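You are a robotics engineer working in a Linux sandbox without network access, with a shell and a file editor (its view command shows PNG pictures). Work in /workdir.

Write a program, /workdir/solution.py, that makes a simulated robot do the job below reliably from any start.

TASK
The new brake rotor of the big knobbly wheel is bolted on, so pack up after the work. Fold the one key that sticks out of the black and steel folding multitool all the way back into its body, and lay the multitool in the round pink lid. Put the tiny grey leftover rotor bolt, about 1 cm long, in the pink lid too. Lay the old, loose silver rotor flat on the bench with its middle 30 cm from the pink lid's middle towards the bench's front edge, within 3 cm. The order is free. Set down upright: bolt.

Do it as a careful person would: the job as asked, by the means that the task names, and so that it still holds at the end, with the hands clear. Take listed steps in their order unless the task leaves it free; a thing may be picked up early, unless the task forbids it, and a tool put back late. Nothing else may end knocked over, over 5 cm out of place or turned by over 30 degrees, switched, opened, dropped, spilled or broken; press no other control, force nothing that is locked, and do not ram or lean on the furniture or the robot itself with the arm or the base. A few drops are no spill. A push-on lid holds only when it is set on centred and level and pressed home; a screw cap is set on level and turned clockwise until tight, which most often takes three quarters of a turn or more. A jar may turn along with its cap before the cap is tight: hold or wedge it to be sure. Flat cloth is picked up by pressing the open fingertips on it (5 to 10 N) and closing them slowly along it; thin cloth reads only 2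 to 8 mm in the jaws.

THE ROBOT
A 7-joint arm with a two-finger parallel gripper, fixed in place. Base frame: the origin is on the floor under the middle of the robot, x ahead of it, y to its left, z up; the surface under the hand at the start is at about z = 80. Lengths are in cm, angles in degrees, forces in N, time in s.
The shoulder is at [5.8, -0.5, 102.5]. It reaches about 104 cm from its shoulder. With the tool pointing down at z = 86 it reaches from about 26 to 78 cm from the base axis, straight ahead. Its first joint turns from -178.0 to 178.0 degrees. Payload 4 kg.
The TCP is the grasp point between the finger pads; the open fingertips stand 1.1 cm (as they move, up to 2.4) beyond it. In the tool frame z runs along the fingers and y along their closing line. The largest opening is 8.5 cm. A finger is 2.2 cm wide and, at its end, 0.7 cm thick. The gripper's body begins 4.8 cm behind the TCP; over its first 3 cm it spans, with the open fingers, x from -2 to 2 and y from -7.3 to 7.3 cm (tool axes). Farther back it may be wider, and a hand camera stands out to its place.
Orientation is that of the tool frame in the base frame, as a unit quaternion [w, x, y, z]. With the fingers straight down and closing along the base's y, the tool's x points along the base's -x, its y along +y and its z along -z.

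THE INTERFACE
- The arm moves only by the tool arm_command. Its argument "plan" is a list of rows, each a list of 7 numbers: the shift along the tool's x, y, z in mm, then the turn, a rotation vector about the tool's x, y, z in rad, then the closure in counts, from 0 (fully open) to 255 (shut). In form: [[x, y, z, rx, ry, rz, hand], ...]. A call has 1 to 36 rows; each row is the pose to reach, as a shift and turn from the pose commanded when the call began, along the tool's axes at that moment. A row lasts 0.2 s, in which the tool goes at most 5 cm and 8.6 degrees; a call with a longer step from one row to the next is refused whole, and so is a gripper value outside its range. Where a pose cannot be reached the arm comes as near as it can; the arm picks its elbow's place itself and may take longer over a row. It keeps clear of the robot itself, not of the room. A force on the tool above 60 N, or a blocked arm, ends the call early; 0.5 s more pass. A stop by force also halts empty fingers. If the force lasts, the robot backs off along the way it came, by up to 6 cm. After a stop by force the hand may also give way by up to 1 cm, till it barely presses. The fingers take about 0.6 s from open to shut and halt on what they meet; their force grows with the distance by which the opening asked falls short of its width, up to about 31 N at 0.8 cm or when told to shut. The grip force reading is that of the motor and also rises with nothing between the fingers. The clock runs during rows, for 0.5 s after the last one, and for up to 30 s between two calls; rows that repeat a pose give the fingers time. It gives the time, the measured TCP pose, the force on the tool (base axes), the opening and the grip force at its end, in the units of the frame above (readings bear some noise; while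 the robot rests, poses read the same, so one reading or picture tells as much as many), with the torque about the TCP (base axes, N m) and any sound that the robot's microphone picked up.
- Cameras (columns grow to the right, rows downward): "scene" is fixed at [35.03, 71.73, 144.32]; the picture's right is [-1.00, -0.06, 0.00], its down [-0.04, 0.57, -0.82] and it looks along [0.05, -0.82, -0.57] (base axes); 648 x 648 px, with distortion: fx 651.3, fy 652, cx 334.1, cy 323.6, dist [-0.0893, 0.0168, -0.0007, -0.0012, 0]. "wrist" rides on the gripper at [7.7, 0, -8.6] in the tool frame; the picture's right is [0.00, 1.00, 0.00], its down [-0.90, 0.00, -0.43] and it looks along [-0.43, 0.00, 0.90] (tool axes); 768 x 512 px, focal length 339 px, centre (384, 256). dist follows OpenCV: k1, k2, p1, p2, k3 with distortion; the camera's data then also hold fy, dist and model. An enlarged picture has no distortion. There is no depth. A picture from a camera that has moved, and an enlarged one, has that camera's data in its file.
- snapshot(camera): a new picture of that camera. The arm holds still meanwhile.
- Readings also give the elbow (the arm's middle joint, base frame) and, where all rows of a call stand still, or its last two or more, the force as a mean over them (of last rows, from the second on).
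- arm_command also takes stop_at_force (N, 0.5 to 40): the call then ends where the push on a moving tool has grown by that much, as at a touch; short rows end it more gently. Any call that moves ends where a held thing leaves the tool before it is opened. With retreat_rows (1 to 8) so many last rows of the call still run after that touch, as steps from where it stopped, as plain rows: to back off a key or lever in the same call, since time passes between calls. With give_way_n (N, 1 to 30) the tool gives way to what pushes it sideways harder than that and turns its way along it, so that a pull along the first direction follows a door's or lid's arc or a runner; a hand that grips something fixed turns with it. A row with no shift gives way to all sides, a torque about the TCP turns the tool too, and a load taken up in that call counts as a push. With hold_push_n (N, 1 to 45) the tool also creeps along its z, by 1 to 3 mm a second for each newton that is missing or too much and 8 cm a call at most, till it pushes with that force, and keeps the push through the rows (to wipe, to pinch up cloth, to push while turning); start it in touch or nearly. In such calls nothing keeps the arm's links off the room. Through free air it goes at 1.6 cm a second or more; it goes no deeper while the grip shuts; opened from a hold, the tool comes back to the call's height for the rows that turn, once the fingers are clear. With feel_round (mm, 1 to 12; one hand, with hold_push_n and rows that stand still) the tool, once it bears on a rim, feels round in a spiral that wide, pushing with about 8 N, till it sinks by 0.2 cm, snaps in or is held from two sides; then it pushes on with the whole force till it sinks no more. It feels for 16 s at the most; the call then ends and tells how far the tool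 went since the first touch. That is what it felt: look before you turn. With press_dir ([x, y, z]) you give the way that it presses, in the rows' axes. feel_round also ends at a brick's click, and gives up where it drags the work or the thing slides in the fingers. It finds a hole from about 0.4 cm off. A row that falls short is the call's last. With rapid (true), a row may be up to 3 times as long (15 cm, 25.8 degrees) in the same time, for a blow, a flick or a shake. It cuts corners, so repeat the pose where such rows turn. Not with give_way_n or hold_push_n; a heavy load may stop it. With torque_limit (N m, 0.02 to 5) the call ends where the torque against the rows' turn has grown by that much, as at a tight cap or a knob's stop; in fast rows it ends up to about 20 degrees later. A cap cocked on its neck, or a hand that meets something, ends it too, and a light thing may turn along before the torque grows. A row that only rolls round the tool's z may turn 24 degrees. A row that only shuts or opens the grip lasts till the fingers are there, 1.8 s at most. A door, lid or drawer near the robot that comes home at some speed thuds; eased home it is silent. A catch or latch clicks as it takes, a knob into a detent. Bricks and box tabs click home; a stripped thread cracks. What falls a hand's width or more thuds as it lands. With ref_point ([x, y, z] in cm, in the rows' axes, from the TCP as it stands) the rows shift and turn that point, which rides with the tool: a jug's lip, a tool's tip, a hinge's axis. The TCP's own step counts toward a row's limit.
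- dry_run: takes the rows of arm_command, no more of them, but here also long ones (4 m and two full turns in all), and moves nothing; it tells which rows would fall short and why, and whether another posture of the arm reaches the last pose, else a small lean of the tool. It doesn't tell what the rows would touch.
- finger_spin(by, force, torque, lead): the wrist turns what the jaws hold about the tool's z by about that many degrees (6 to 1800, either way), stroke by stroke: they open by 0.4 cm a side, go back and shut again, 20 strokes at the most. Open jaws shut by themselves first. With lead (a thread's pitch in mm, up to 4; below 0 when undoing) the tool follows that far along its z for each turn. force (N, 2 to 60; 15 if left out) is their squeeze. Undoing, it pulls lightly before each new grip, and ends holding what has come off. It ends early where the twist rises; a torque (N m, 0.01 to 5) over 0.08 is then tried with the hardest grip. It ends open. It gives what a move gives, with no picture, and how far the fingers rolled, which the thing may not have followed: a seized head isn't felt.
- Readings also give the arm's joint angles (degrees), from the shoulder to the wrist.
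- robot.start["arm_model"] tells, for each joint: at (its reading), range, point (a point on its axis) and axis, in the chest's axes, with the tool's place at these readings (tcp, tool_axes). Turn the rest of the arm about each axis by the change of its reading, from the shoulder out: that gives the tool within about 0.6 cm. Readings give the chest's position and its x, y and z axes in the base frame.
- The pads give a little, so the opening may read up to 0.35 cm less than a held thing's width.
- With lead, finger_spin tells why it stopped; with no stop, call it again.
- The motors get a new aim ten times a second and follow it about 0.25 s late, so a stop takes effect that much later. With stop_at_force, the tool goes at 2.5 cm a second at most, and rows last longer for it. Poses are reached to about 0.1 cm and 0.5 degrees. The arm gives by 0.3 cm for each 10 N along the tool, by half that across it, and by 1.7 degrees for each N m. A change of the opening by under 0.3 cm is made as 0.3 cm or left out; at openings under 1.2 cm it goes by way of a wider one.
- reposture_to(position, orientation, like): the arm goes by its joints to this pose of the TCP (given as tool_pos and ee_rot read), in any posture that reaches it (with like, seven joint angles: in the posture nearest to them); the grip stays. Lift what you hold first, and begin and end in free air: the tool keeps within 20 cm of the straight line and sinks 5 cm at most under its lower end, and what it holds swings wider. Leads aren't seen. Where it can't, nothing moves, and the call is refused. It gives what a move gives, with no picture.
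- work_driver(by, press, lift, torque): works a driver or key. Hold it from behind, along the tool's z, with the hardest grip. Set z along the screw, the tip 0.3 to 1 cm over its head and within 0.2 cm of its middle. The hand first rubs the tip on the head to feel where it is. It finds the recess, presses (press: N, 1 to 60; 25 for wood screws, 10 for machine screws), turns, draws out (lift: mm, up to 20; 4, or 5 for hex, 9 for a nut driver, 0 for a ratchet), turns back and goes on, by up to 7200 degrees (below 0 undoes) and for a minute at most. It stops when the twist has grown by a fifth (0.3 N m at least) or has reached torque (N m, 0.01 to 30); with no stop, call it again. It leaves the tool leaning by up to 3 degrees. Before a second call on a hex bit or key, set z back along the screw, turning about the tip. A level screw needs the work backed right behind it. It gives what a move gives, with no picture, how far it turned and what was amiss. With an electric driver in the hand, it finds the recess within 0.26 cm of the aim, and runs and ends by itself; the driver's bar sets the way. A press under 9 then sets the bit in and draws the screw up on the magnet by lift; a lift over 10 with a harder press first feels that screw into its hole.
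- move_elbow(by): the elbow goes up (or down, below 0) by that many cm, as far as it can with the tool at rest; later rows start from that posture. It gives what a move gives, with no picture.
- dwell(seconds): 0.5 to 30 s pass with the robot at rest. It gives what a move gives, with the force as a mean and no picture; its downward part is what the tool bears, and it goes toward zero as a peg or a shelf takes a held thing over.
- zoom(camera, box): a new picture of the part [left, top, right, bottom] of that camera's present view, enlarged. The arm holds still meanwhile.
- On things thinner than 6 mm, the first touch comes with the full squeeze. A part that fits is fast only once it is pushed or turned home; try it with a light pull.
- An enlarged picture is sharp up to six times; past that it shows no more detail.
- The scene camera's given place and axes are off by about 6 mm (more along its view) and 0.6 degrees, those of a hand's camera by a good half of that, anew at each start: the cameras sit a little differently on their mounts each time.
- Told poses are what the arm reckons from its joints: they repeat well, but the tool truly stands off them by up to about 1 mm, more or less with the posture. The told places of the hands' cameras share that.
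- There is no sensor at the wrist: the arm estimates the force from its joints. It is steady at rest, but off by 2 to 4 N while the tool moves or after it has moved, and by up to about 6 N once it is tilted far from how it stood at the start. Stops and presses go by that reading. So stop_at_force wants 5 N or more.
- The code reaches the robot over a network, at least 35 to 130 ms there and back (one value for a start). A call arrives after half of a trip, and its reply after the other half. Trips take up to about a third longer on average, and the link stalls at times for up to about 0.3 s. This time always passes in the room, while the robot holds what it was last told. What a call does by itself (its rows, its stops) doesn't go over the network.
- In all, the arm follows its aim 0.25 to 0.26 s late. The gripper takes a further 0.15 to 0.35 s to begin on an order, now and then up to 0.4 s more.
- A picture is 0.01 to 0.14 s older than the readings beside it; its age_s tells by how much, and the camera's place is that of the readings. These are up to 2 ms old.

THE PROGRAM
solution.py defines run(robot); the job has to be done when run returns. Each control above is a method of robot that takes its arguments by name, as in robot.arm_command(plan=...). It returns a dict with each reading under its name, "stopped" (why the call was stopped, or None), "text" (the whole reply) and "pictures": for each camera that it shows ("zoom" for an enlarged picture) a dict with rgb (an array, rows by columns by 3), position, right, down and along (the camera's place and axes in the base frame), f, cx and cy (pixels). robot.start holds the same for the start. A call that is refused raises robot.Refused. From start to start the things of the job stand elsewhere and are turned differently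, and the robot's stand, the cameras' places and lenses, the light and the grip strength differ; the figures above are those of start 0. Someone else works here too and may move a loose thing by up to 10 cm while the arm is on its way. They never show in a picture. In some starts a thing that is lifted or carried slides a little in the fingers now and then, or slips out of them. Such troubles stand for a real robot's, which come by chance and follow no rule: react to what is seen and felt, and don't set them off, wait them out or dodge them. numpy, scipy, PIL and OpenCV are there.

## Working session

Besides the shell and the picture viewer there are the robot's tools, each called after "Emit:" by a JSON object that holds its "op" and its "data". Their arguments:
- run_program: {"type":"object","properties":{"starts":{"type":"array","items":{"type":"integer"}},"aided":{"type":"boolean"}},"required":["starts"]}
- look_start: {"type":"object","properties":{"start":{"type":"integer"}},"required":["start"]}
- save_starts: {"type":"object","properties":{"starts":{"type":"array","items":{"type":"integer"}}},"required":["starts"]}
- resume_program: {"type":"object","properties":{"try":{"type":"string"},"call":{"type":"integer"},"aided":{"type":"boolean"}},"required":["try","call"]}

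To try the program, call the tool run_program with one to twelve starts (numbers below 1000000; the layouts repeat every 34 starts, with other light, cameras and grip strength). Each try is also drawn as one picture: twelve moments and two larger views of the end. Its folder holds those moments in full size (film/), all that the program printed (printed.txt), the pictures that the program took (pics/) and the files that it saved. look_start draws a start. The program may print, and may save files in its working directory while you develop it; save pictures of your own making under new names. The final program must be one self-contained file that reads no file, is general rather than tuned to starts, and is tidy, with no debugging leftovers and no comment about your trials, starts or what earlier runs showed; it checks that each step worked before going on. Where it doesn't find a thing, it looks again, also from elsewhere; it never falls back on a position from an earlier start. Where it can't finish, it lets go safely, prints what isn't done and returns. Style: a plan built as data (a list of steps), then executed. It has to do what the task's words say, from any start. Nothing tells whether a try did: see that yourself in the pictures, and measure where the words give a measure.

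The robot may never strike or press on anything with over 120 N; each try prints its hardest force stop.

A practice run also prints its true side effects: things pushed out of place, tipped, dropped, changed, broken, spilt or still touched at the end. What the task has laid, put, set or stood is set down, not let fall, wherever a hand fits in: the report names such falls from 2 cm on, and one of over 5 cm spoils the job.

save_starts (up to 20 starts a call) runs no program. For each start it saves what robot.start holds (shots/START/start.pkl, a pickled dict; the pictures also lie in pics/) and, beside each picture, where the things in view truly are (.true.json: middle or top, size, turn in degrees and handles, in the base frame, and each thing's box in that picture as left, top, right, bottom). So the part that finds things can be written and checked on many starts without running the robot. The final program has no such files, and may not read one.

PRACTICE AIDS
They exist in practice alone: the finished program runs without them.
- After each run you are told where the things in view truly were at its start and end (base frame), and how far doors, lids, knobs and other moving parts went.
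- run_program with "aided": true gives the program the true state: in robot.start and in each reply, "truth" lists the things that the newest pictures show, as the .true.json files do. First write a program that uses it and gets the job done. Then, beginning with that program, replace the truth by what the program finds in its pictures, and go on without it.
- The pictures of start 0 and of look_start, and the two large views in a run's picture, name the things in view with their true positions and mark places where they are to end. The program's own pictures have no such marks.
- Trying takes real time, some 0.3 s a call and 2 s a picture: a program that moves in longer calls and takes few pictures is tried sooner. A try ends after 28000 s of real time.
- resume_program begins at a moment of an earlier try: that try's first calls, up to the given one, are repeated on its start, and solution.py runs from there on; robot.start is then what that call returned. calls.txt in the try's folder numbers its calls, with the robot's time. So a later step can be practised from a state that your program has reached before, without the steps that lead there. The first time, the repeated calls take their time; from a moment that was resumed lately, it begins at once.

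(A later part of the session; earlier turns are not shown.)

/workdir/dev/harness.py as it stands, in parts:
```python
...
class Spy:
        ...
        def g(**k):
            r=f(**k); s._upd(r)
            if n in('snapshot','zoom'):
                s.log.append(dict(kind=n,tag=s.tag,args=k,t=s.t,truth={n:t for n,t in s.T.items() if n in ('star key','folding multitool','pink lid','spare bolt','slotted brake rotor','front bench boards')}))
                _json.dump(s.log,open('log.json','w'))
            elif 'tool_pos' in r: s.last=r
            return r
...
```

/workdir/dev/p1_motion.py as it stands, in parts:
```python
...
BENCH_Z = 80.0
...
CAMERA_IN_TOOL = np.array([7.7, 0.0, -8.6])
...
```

```bash
cd /workdir; cat dev/harness.py dev/c1.py; ls runs/012_start11 runs/012_start11/pics; cat dev/mont.py
```

```text
# ---- dev harness
import json as _json, time as _time
class Spy:
    def __init__(s,robot):
        s._r=robot; s.start=robot.start; s.Refused=robot.Refused; s.log=[]; s.tag=''; s.T={}; s.t=0
        s._upd(robot.start)
    def _upd(s,r):
        for t in r.get('truth') or []: s.T[t['name']]=t
        s.t=r.get('time',s.t)
    def __getattr__(s,n):
        f=getattr(s._r,n)
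        def g(**k):
            r=f(**k); s._upd(r)
            if n in('snapshot','zoom'):
                s.log.append(dict(kind=n,tag=s.tag,args=k,t=s.t,truth={n:t for n,t in s.T.items() if n in ('star key','folding multitool','pink lid','spare bolt','slotted brake rotor','front bench boards')}))
                _json.dump(s.log,open('log.json','w'))
            elif 'tool_pos' in r: s.last=r
            return r
        return g
def view_pose(target,heading,tilt,dist):
    ax=hand_axes(heading,tilt-11); cam=target-dist*hand_axes(heading,tilt)[:,2]
    return cam-ax@CAMERA_IN_TOOL,heading,tilt-11
def proj(pic,P):
    d=np.asarray(P,float)-pic['position']; return np.array([pic['f']*(d@pic['right'])/(d@pic['along'])+pic['cx'],pic['f']*(d@pic['down'])/(d@pic['along'])+pic['cy']])
def run(robot):
    robot=Spy(robot); a=Arm(robot); T=robot.T
    def snap(tag):
        robot.tag=tag; return robot.snapshot(camera='wrist')['pictures']['wrist']
    def zoom(tag,pic,P,half):
        robot.tag=tag; u,v=proj(pic,P); u=np.clip(u,half*1.5,768-half*1.5); v=np.clip(v,half,512-half)
        robot.zoom(camera='wrist',box=[int(u-half*1.5),int(v-half),int(u+half*1.5),int(v+half)])
    try: a.stand_up()
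    except robot.Refused as e: print('refused',e)
    print(a.joints); snap('first')
    n=T['pink lid']['yaw']+90
    for az in (42,10,-22):
        a.travel(at_height(a.shoulder+45*way(n+az),32),n+az-90); pic=snap('survey')
        if 'spare bolt' in T:
            u,v=proj(pic,T['spare bolt']['centre'])
            if 0<u<768 and 0<v<290: zoom('boltfar',pic,T['spare bolt']['centre'],43)
    spot=at_height(a.shoulder+48*way(n-10),0)
    for tw,tilt in ((-15,40),(-15,11),(-105,11),(-195,11)):
        a.travel(*view_pose(spot,a.outward(spot)+tw,tilt,24)); snap('calib')
    m=np.array(T['folding multitool']['centre']); yaw=T['folding multitool']['yaw']
    a.travel(*view_pose(m,a.either_way(m,yaw),11,21)); pic=snap('mt'); zoom('mtzoom',pic,m,130)
    b=np.array(T['spare bolt']['centre'])
    a.travel(*view_pose(b,a.easy_heading(b),36,20)); pic=snap('bolt'); zoom('boltzoom',pic,b,43)
    l=np.array(T['pink lid']['top'])
    a.travel(*view_pose(l,a.easy_heading(l),36,32)); pic=snap('lid')
    r=np.array(T['slotted brake rotor']['centre'])
    a.travel(*view_pose(r,a.easy_heading(r),28,28)); pic=snap('rotor')
    print(a.joints)
runs/012_start11:
calls.txt
film
film.png
log.json
pics
printed.txt
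solution.py

runs/012_start11/pics:
000_scene.json
000_scene.png
000_wrist.json
000_wrist.png
004_wrist.json
004_wrist.png
006_wrist.json
006_wrist.png
009_wrist.json
009_wrist.png
011_wrist.json
011_wrist.png
012_zoom.json
012_zoom.png
015_wrist.json
015_wrist.png
017_wrist.json
017_wrist.png
019_wrist.json
019_wrist.png
022_wrist.json
022_wrist.png
025_wrist.json
025_wrist.png
026_zoom.json
026_zoom.png
028_wrist.json
028_wrist.png
029_zoom.json
029_zoom.png
031_wrist.json
031_wrist.png
034_wrist.json
034_wrist.png
import sys,cv2,numpy as np
out=sys.argv[1]; H=int(sys.argv[2]); W=int(sys.argv[3]); fs=sys.argv[4:]
ims=[cv2.imread(f) for f in fs]
ims=[cv2.resize(i,(int(i.shape[1]*H/i.shape[0]),H),interpolation=cv2.INTER_AREA) for i in ims]
for i,f in zip(ims,fs): cv2.putText(i,'/'.join(f.split('/')[-3:])[-40:],(2,12),0,0.4,(255,255,255),1)
rows=[[]]
for i in ims:
    if sum(x.shape[1] for x in rows[-1])+i.shape[1]>W and rows[-1]: rows.append([])
    rows[-1].append(i)
rows=[np.hstack(r) for r in rows]; w=max(r.shape[1] for r in rows)
cv2.imwrite(out,np.vstack([np.pad(r,((0,0),(0,w-r.shape[1]),(0,0))) for r in rows]))
```

```bash
cd /workdir; mkdir -p tmp; python3 dev/mont.py tmp/m.png 320 1920 runs/012_start11/pics/0[0-3]*_wrist.png runs/012_start11/pics/*zoom.png; cat runs/012_start11/pics/006_wrist.json; python3 -c "
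import json
L=json.load(open('runs/012_start11/log.json'))
print([l['tag'] for l in L]); print(json.dumps(L[-1]['truth'],indent=0)[:2500].replace('\n',' '))"
```

```text
{"position": [0.96, 45.77, 120.51], "right": [0.0581, 0.9983, -0.0015], "down": [0.8998, -0.0517, 0.4331], "along": [0.4323, -0.0265, -0.9013], "f": 339.4, "cx": 384.0, "cy": 256.0, "age_s": 0.041}['first', 'survey', 'survey', 'survey', 'boltfar', 'calib', 'calib', 'calib', 'calib', 'mt', 'mtzoom', 'bolt', 'boltzoom', 'lid', 'rotor']
{ "star key": { "name": "star key", "centre": [ 39.5, 33.5, 81.4 ], "moves": "turns", "axis": [ -0.42, 0.91, 0.0 ], "pivot": [ 38.3, 32.9, 80.7 ], "now": 152.0, "shut_open": [ 0.0, 180.0 ] }, "folding multitool": { "name": "folding multitool", "centre": [ 35.9, 30.9, 80.7 ], "size": [ 7.6, 3.9, 1.4 ], "yaw": 25.0, "tilt": 0, "foot_top_z": [ 80.0, 81.4 ] }, "pink lid": { "name": "pink lid", "top": [ 73.8, 34.5, 80.2 ], "size": [ 12.0, 12.0 ], "yaw": -45.0 }, "spare bolt": { "name": "spare bolt", "centre": [ 53.0, 10.3, 80.5 ], "size": [ 0.9, 0.9, 1.1 ], "yaw": -71.0, "tilt": 0, "foot_top_z": [ 80.0, 81.1 ] }, "slotted brake rotor": { "name": "slotted brake rotor", "centre": [ 32.6, 59.2, 80.1 ], "size": [ 16.0, 16.0, 0.2 ], "yaw": -39.0, "tilt": 0, "foot_top_z": [ 80.0, 80.2 ] }, "front bench boards": { "name": "front bench boards", "top": [ 28.3, 35.4, 80.0 ], "size": [ 124.0, 28.0 ], "yaw": -45.0 } }
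```

View /workdir/tmp/m.png

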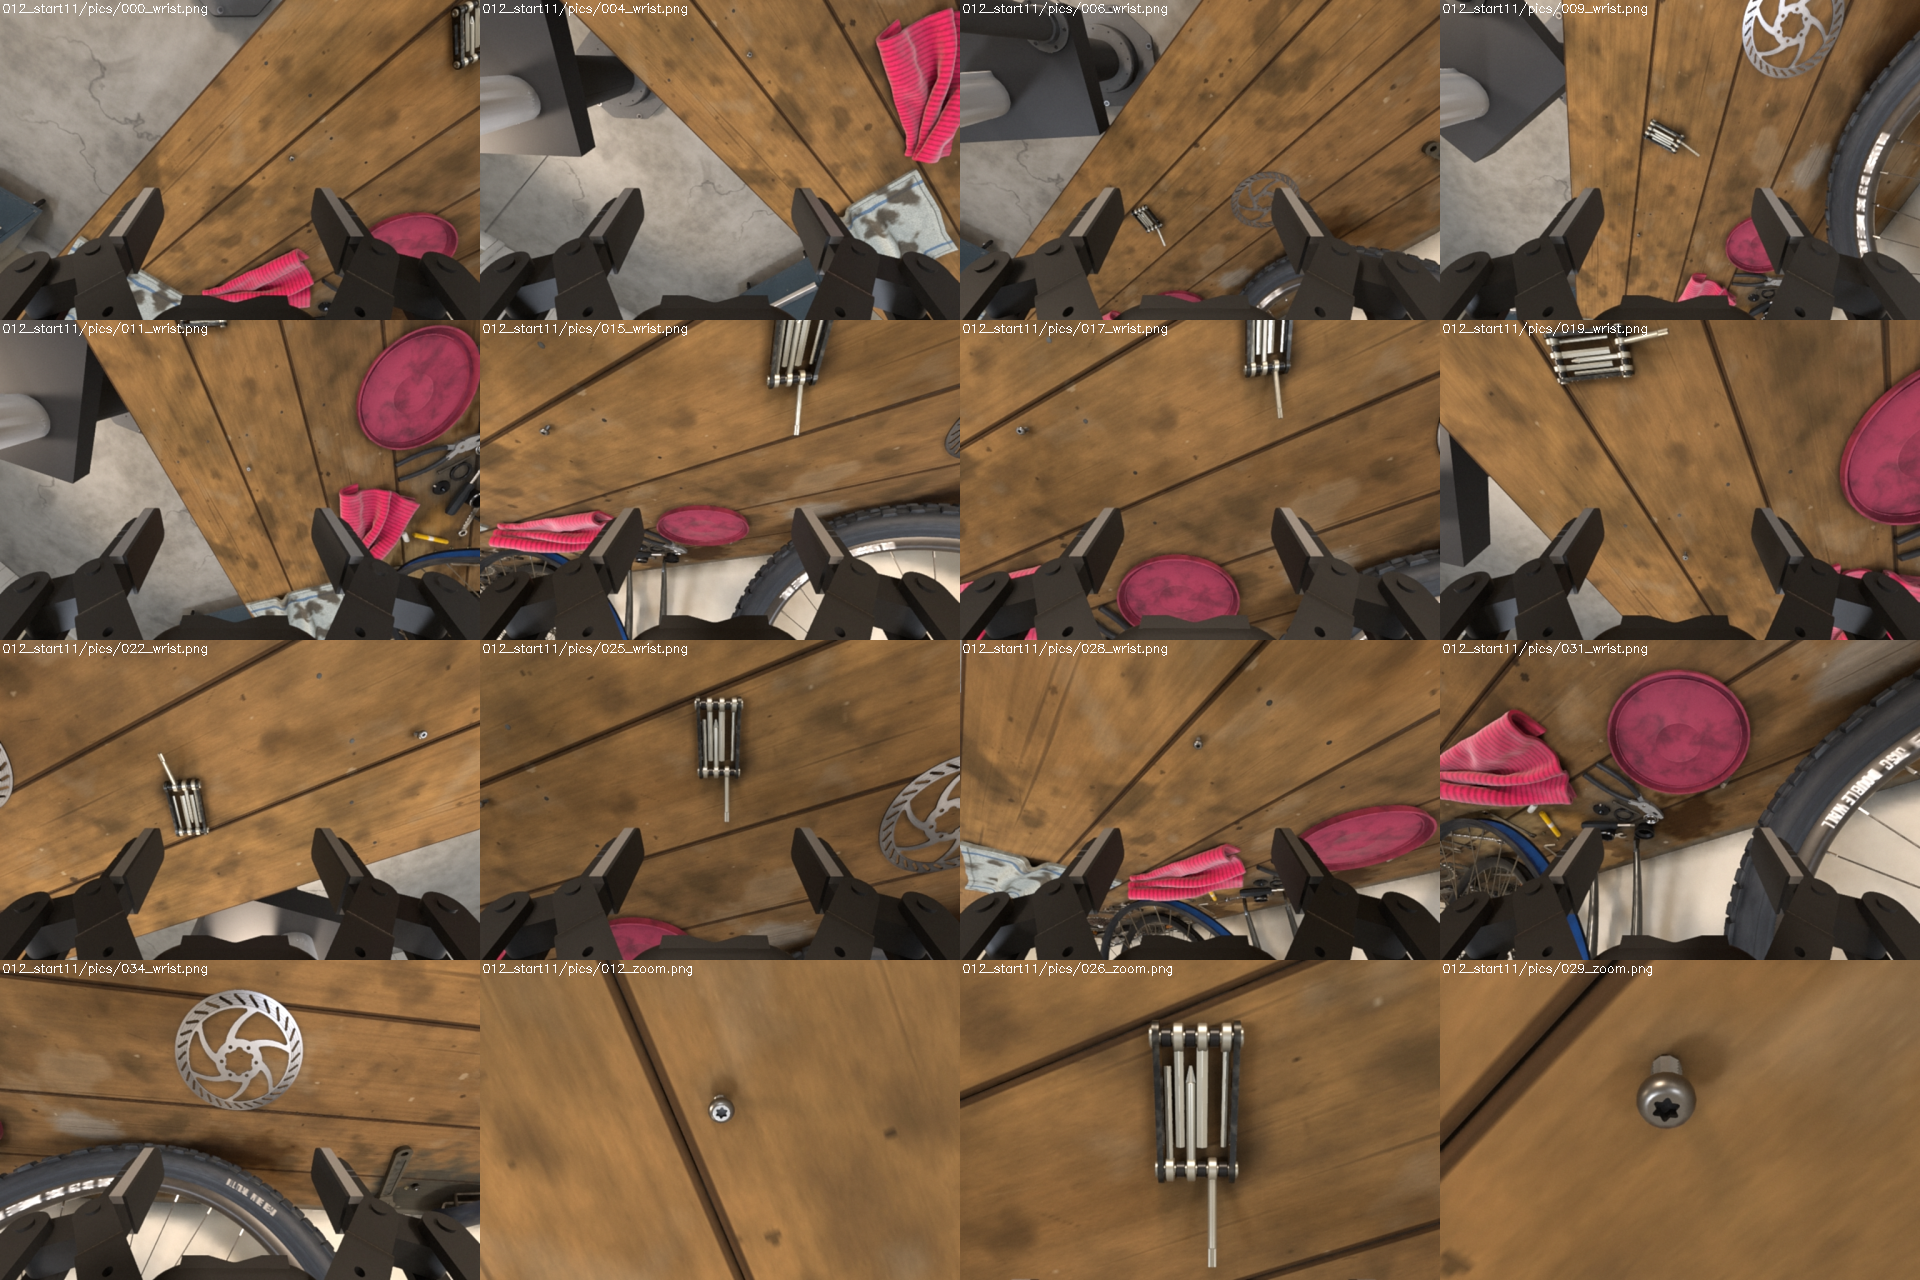

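View /workdir/start0/pics/000_scene.png

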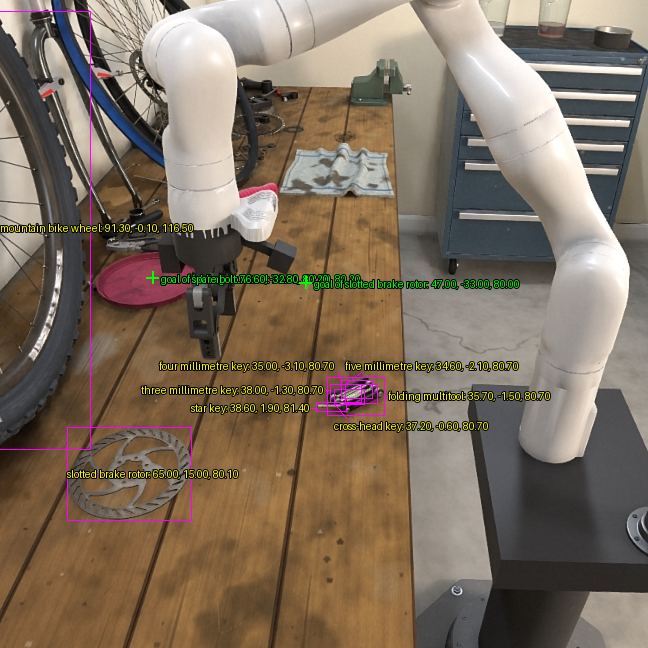

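```bash
cd /workdir; cat runs/012_start11/pics/025_wrist.json; echo; cat runs/012_start11/pics/026_zoom.json; echo; cat runs/012_start11/pics/000_scene.json; echo
python3 - <<'E'
import json
L=json.load(open('runs/012_start11/log.json'))
print([l['args'] for l in L if l['kind']=='zoom'])
E
python3 dev/mont.py tmp/m.png 320 1920 runs/012_start{8,22,33}/pics/*zoom.png $(for s in 8 22 33; do ls runs/012_start$s/pics/*_wrist.png | tail -2; done)
```

```text
{"position": [32.14, 29.06, 101.14], "right": [-0.4252, 0.9051, -0.0001], "down": [0.8162, 0.3834, 0.4321], "along": [0.3912, 0.1836, -0.9019], "f": 339.4, "cx": 384.0, "cy": 256.0, "age_s": 0.045}
{"position": [32.14, 29.06, 101.14], "right": [-0.4245, 0.9054, -0.0001], "down": [0.8165, 0.3829, 0.4321], "along": [0.3912, 0.1834, -0.9019], "f": 668.4, "cx": 382.0, "cy": 423.4, "age_s": 0.048}
{"position": [6.08, 116.29, 185.34], "right": [-0.918, -0.3966, 0.0], "down": [-0.2898, 0.6708, -0.6827], "along": [0.2708, -0.6267, -0.7307], "f": 802.1, "cx": 334.1, "cy": 323.6, "fy": 803.0, "dist": [-0.0893, 0.0168, -0.0007, -0.0012, 0], "model": "radial", "age_s": 0.028}
[{'camera': 'wrist', 'box': [333, 198, 462, 284]}, {'camera': 'wrist', 'box': [190, 41, 580, 301]}, {'camera': 'wrist', 'box': [321, 130, 450, 216]}]
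```

View /workdir/tmp/m.png

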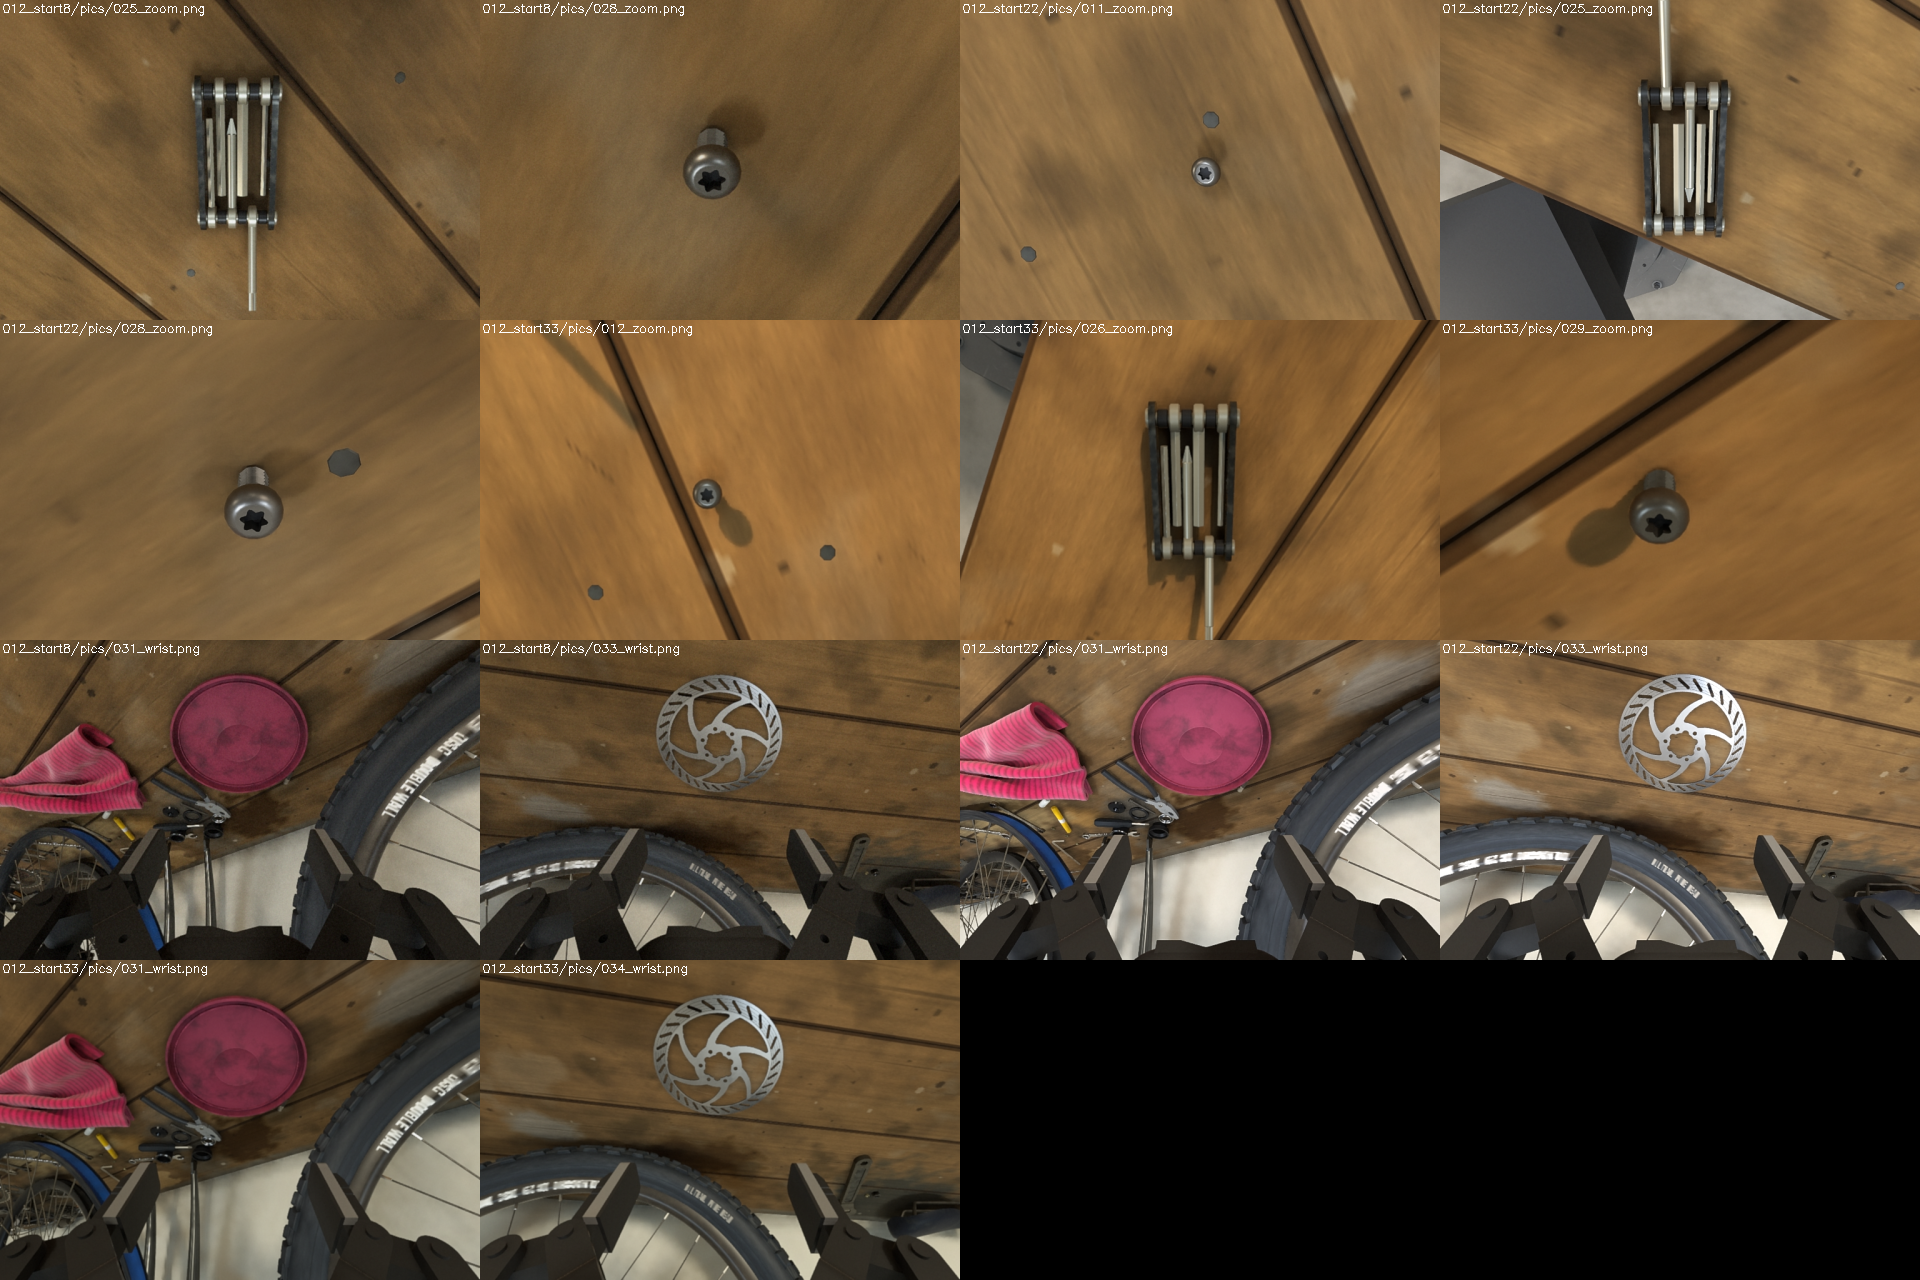

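```bash
cd /workdir; cat > dev/p2_view.py <<'E'


# ---------------------------------------------------------------- pictures

class View:
    """A picture of the hand camera, with the camera's true place on its mount worked in."""

    def __init__(self, picture, mount):
        self.picture = picture
        told = np.column_stack([picture["right"], picture["down"], picture["along"]])
        self.position = picture["position"] + told @ mount[:3]
        self.axes = told @ Rotation.from_rotvec(np.radians(mount[3:])).as_matrix()
        self.f = picture["f"]
        self.centre = np.array([picture["cx"], picture["cy"]]) - 0.5
        self.size = np.array(picture["rgb"].shape[1::-1])

    def project(self, points):
        local = (points - self.position) @ self.axes
        return self.centre + self.f * local[..., :2] / np.maximum(local[..., 2:], 0.1)

    def locate(self, pixels, height):
        """Where the rays through these pixels come down to a height above the bench."""
        slopes = (pixels - self.centre) / self.f
        rays = np.concatenate([slopes, np.ones_like(slopes[..., :1])], -1) @ self.axes.T
        return self.position + rays * (BENCH_Z + height - self.position[2]) / rays[..., 2:]

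    def shows(self, points):
        """Whether the points lie in the picture, clear of the fingers."""
        pixels = self.project(points)
        inside = ((pixels > 0) & (pixels < self.size - 1)).all(-1)
        return inside & ((pixels[..., 1] - self.centre[1]) / self.f < FINGER_SLOPE)

    def sample(self, image, points):
        pixels = self.project(points).astype(np.float32)
        return cv2.remap(image, pixels, None, cv2.INTER_LINEAR, borderMode=cv2.BORDER_REPLICATE)


def grid(middle, half, step, height=0.0):
    """Points of a level square, as seen from above with x to the right."""
    offsets = np.arange(-round(half / step), round(half / step) + 1) * step
    x, y = np.meshgrid(middle[0] + offsets, middle[1] + offsets)
    return np.dstack([x, y, np.full_like(x, BENCH_Z + height)])


def blur(image, sigma):
    return cv2.GaussianBlur(image.astype(np.float32), (0, 0), sigma)


def fit_mount(views, spot, mount):
    """The camera's offset on its mount that makes the wood's marks agree in all these views."""
    step = 0.06
    points = grid(spot, 16, step)
    marks = []
    for view in views:
        light = np.log(view.sample(view.picture["rgb"].astype(np.float32), points).sum(2) + 20)
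        detail = np.clip(128 + 600 * (blur(light, 1.5) - blur(light, 12)), 0, 255).astype(np.uint8)
        marks.append((detail, cv2.erode(view.shows(points).astype(np.uint8), np.ones((41, 41)))))
    pairs = []
    for first, second in combinations(range(len(views)), 2):
        (a, seen_a), (b, seen_b) = marks[first], marks[second]
        here = cv2.goodFeaturesToTrack(a, 150, 0.02, 15, mask=seen_a & seen_b, blockSize=15)
        if here is None:
            continue
        there, found, _ = cv2.calcOpticalFlowPyrLK(a, b, here, None, winSize=(31, 31), maxLevel=2)
        for index, where in ((first, here), (second, there)):
            flat = points[0, 0] + step * np.pad(where[found > 0], ((0, 0), (0, 1)))
            pairs.append((views[index].picture, views[index].project(flat)))

    def misses(guess):
        places = [View(picture, guess[:6]).locate(pixels, guess[6])[:, :2] for picture, pixels in pairs]
        return np.concatenate(places[0::2]) - np.concatenate(places[1::2])

    guess = np.append(mount, 0.0)
    for scale in (0.1, 0.02):
        guess = least_squares(lambda g: np.append(misses(g), g * PRIOR), guess, loss="cauchy", f_scale=scale).x
    m=np.linalg.norm(misses(guess), axis=1)
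    return guess, (len(m),np.mean(m < 0.05),np.median(m))
E
cat > dev/off.py <<'E'
import json,glob,os,sys,numpy as np,cv2
from itertools import combinations
FINGER_SLOPE=0.07
def load(run):
    L=json.load(open(run+'/log.json')); fs=sorted(glob.glob(run+'/pics/*.png'))[2:]
    assert len(fs)==len(L),(run,len(fs),len(L))
    for l,f in zip(L,fs):
        p=json.load(open(f[:-4]+'.json')); 
        for k in ('position','right','down','along'): p[k]=np.array(p[k])
        p['rgb']=cv2.imread(f)[...,::-1].copy(); l['pic']=p; l['file']=f
    return L
E
cat > tmp/t1.py <<'E'
import time
exec(open('dev/p1_motion.py').read()); exec(open('dev/off.py').read()); exec(open('dev/p2_view.py').read())
PRIOR=np.array([.02]*6+[.1])
np.set_printoptions(precision=3,suppress=True,linewidth=150)
for run in sorted(glob.glob('runs/012*')):
    L=load(run); C=[l for l in L if l['tag']=='calib']
    mount=np.zeros(6)
    v=View(C[1]['pic'],mount); spot=v.locate(np.array([384,170.]),0)
    for it in range(2):
        t=time.time(); g,q=fit_mount([View(c['pic'],mount) for c in C],spot,mount); mount=g[:6]
        print(run,g,q,round(time.time()-t,2))
    for l in L:
        if l['tag'] in('boltzoom','boltfar'):
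            for m in (np.zeros(6),mount):
                v=View(l['pic'],m); b=np.array(l['truth']['spare bolt']['centre']); 
                G=grid(b,0.8,0.01,1.1); lum=np.log(v.sample(l['pic']['rgb'].astype(np.float32),G).sum(2)+20)
                d=blur(lum,10)-blur(lum,20); i=np.unravel_index(d.argmin(),d.shape); print('   ',l['tag'],(G[i]-b)[:2],end='')
            print()
E
python3 tmp/t1.py
```

```text
runs/012_start11 [ -0.072  -5.735  23.073 -42.015 -51.159  50.126   0.186] (96, np.float64(0.4270833333333333), np.float64(0.05598326147505855)) 0.58Traceback (most recent call last):
  File "/workdir/tmp/t1.py", line 10, in <module>
    t=time.time(); g,q=fit_mount([View(c['pic'],mount) for c in C],spot,mount); mount=g[:6]
                       ~~~~~~~~~^^^^^^^^^^^^^^^^^^^^^^^^^^^^^^^^^^^^^^^^^^^^^^
  File "<string>", line 75, in fit_mount
    return func(*args, **kwargs)
    vector_fun = VectorFunction(
        fun_wrapped,
    ...<6 lines>...
        workers=workers
    )
    self._update_fun()
    ~~~~~~~~~~~~~~~~^^
    self.f = self.fun_wrapped(xp_copy(self.x))
             ~~~~~~~~~~~~~~~~^^^^^^^^^^^^^^^^^
    return np.atleast_1d(self.fun(x))
                         ~~~~~~~~^^^
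    return self.f(x, *self.args, **self.kwargs)
           ~~~~~~^^^^^^^^^^^^^^^^^^^^^^^^^^^^^^
  File "<string>", line 75, in <lambda>
  File "<string>", line 71, in misses
ValueError: need at least one array to concatenate
```

```bash
cd /workdir; python3 - <<'E'
s=open('dev/p2_view.py').read()
a=s.index("    guess = np.append(mount, 0.0)")
s=s[:a]+'''    def tempered(guess, scale):
        miss = misses(guess) / scale
        return np.append(miss / np.sqrt(1 + (miss ** 2).sum(1, keepdims=True)), guess * PRIOR)

    guess = np.append(mount, 0.0)
    for scale in (0.5, 0.15, 0.04):
        guess = least_squares(tempered, guess, args=(scale,)).x
    m=np.linalg.norm(misses(guess), axis=1)
    return guess, (len(m),round(float(np.mean(m < 0.05)),2),round(float(np.median(m)),3))
'''
open('dev/p2_view.py','w').write(s)
E
sed -i 's/^PRIOR=.*/PRIOR=np.array([1.]*6+[5.])/' tmp/t1.py; python3 tmp/t1.py
```

```text
runs/012_start11 [ 0.047  0.034  0.719 -0.917  0.269 -0.2    0.67 ] (96, 0.33, 0.187) 0.35
runs/012_start11 [ 0.134  0.116  0.428 -0.564  0.172 -0.59  -0.075] (96, 0.27, 0.287) 0.44
    boltfar [-0.27  0.43]    boltfar [ 0.18 -0.01]
    boltzoom [-0.65 -0.21]    boltzoom [-0.14 -0.1 ]
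runs/012_start22 [-0.201 -0.539  1.614  0.238  0.179  0.069 -0.054] (159, 0.77, 0.03) 0.3
runs/012_start22 [-0.201 -0.556  1.708  0.259  0.202 -0.014 -0.055] (176, 0.82, 0.03) 0.29
    boltfar [ 0.2  -0.17]    boltfar [0.37 0.22]
    boltzoom [0.26 0.24]    boltzoom [-0.02  0.04]
runs/012_start33 [ 0.297 -1.136  2.814 -0.169  0.07  -0.436 -0.149] (236, 0.81, 0.022) 0.35
runs/012_start33 [ 0.308 -1.304  3.511 -0.168 -0.01  -0.356 -0.151] (291, 0.82, 0.023) 0.3
    boltfar [-0.24 -0.45]    boltfar [ 0.07 -0.04]
    boltzoom [ 0.38 -0.26]    boltzoom [-0.25 -0.02]
runs/012_start8 [ 0.212 -0.577  2.006 -0.2    0.006 -0.41  -0.147] (533, 0.32, 0.068) 0.54
runs/012_start8 [ 0.223 -0.533  1.902 -0.152 -0.035 -0.347 -0.155] (472, 0.34, 0.07) 0.35
    boltzoom [-0.21  0.  ]    boltzoom [-0.03  0.11]
```

```bash
cd /workdir; python3 - <<'E'
s=open('dev/p2_view.py').read()
a=s.index("def fit_mount")
s=s[:a]+'''def match_marks(first, second, spot):
    """The pixels, in each of two views, of the same marks in the wood round a spot."""
    step, patch, slack = 0.06, 22, 30
    points = grid(spot, 18, step)
    details = []
    for view in (first, second):
        light = np.log(view.sample(view.picture["rgb"].astype(np.float32), points).sum(2) + 20)
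        details.append(blur(light, 1.5) - blur(light, 10))
    shared = cv2.erode((first.shows(points) & second.shows(points)).astype(np.uint8),
                       np.ones((2 * patch + 1,) * 2))
    wide = patch + slack
    shared[:wide] = shared[-wide:] = shared[:, :wide] = shared[:, -wide:] = 0
    corners = cv2.goodFeaturesToTrack(np.clip(details[0], -0.1, 0.1), 120, 0.01, 18, mask=shared, blockSize=21)
    here, there = [], []
    for x, y in [] if corners is None else corners[:, 0].astype(int):
        fit = cv2.matchTemplate(details[1][y - wide:y + wide + 1, x - wide:x + wide + 1],
                                details[0][y - patch:y + patch + 1, x - patch:x + patch + 1], cv2.TM_CCOEFF_NORMED)
        fit = cv2.resize(fit, None, fx=5, fy=5, interpolation=cv2.INTER_CUBIC)
        _, best, _, (column, row) = cv2.minMaxLoc(fit)
        if best > 0.6:
            here.append(points[y, x])
            there.append(points[y, x] + step * np.array([(column - 2) / 5 - slack, (row - 2) / 5 - slack, 0]))
    return first.project(np.reshape(here, (-1, 3))), second.project(np.reshape(there, (-1, 3)))


def fit_mount(views, spot, mount):
    """The camera's offset on its mount that makes the wood's marks agree in all these views."""
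    pairs = [(a.picture, b.picture, *match_marks(a, b, spot)) for a, b in combinations(views, 2)]

    def misses(guess):
        return np.concatenate([View(b, guess[:6]).project(View(a, guess[:6]).locate(here, guess[6])) - there
                               for a, b, here, there in pairs])

    def tempered(guess, scale):
        miss = misses(guess) / scale
        return np.append(miss / np.sqrt(1 + (miss ** 2).sum(1, keepdims=True)), guess * PRIOR)

    guess = np.append(mount, 0.0)
    for scale in (8.0, 2.5, 0.8):
        guess = least_squares(tempered, guess, args=(scale,)).x
    m=np.linalg.norm(misses(guess), axis=1)
    return guess, (len(m),round(float(np.mean(m < 1)),2),round(float(np.median(m)),3))
'''
open('dev/p2_view.py','w').write(s)
E
sed -i 's/^PRIOR=.*/PRIOR=np.array([2.]*6+[10.])/' tmp/t1.py; python3 tmp/t1.py
```

```text
runs/012_start11 [ 0.156  0.573  0.347  0.027 -0.108 -0.077 -0.027] (542, 0.78, 0.482) 1.5
runs/012_start11 [ 0.187  0.549  0.434  0.032 -0.195 -0.016 -0.033] (557, 0.79, 0.486) 1.39
    boltfar [-0.27  0.43]    boltfar [ 0.  -0.1]
    boltzoom [-0.65 -0.21]    boltzoom [ 0.13 -0.14]
runs/012_start22 [-0.183 -0.328  0.792  0.254  0.128  0.057 -0.066] (657, 0.93, 0.473) 1.37
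runs/012_start22 [-0.191 -0.316  0.782  0.27   0.156  0.004 -0.058] (637, 0.9, 0.438) 1.12
    boltfar [ 0.2  -0.17]    boltfar [0.18 0.14]
    boltzoom [0.26 0.24]    boltzoom [0.   0.05]
runs/012_start33 [ 0.352 -0.629  0.701 -0.162 -0.019 -0.341 -0.165] (651, 0.91, 0.44) 1.03
runs/012_start33 [ 0.365 -0.639  0.685 -0.2   -0.04  -0.356 -0.161] (641, 0.88, 0.509) 1.0
    boltfar [-0.24 -0.45]    boltfar [-0.06 -0.05]
    boltzoom [ 0.38 -0.26]    boltzoom [-0.18  0.  ]
runs/012_start8 [ 0.175  0.117 -0.397 -0.082  0.114 -0.42  -0.15 ] (655, 0.59, 0.895) 1.0
runs/012_start8 [ 0.182  0.116 -0.384 -0.071  0.102 -0.429 -0.156] (666, 0.56, 0.885) 1.02
    boltzoom [-0.21  0.  ]    boltzoom [-0.02  0.02]
```

```bash
cd /workdir; cat > tmp/t2.py <<'E'
exec(open('dev/p1_motion.py').read()); exec(open('dev/off.py').read()); exec(open('dev/p2_view.py').read())
PRIOR=np.array([2.]*6+[10.])
out=[]
for run in sorted(glob.glob('runs/012*')):
    L=load(run); C=[l for l in L if l['tag']=='calib']
    mount=np.zeros(6)
    v=View(C[1]['pic'],mount); spot=v.locate(np.array([384,170.]),0)
    g,q=fit_mount([View(c['pic'],mount) for c in C],spot,mount); mount=g[:6]
    l=[l for l in L if l['tag']=='mt'][0]; p=dict(l['pic'])
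    p.update(position=CAMERA_IN_TOOL,right=[0,1,0],down=[-0.9018,0,-0.4321],along=[-0.4321,0,0.9018])
    v=View(p,mount); S=3
    im=cv2.resize(p['rgb'][...,::-1],None,fx=S,fy=S,interpolation=cv2.INTER_CUBIC)
    for s in(-1,1):
        for x in(-1.1,1.1):
            for y in (4.26,4.96):
                for z in (1.1,-2.6):
                    u=(v.project(np.array([x,s*y,z]))+.5)*S-.5; cv2.circle(im,tuple(map(int,np.round(u))),2,(0,255,0) if z>0 else (255,255,0),-1)
    out.append(im[270*S:420*S,160*S:610*S])
cv2.imwrite('tmp/m.png',np.vstack(out))
E
python3 tmp/t2.py
```

```text
(no output)
```

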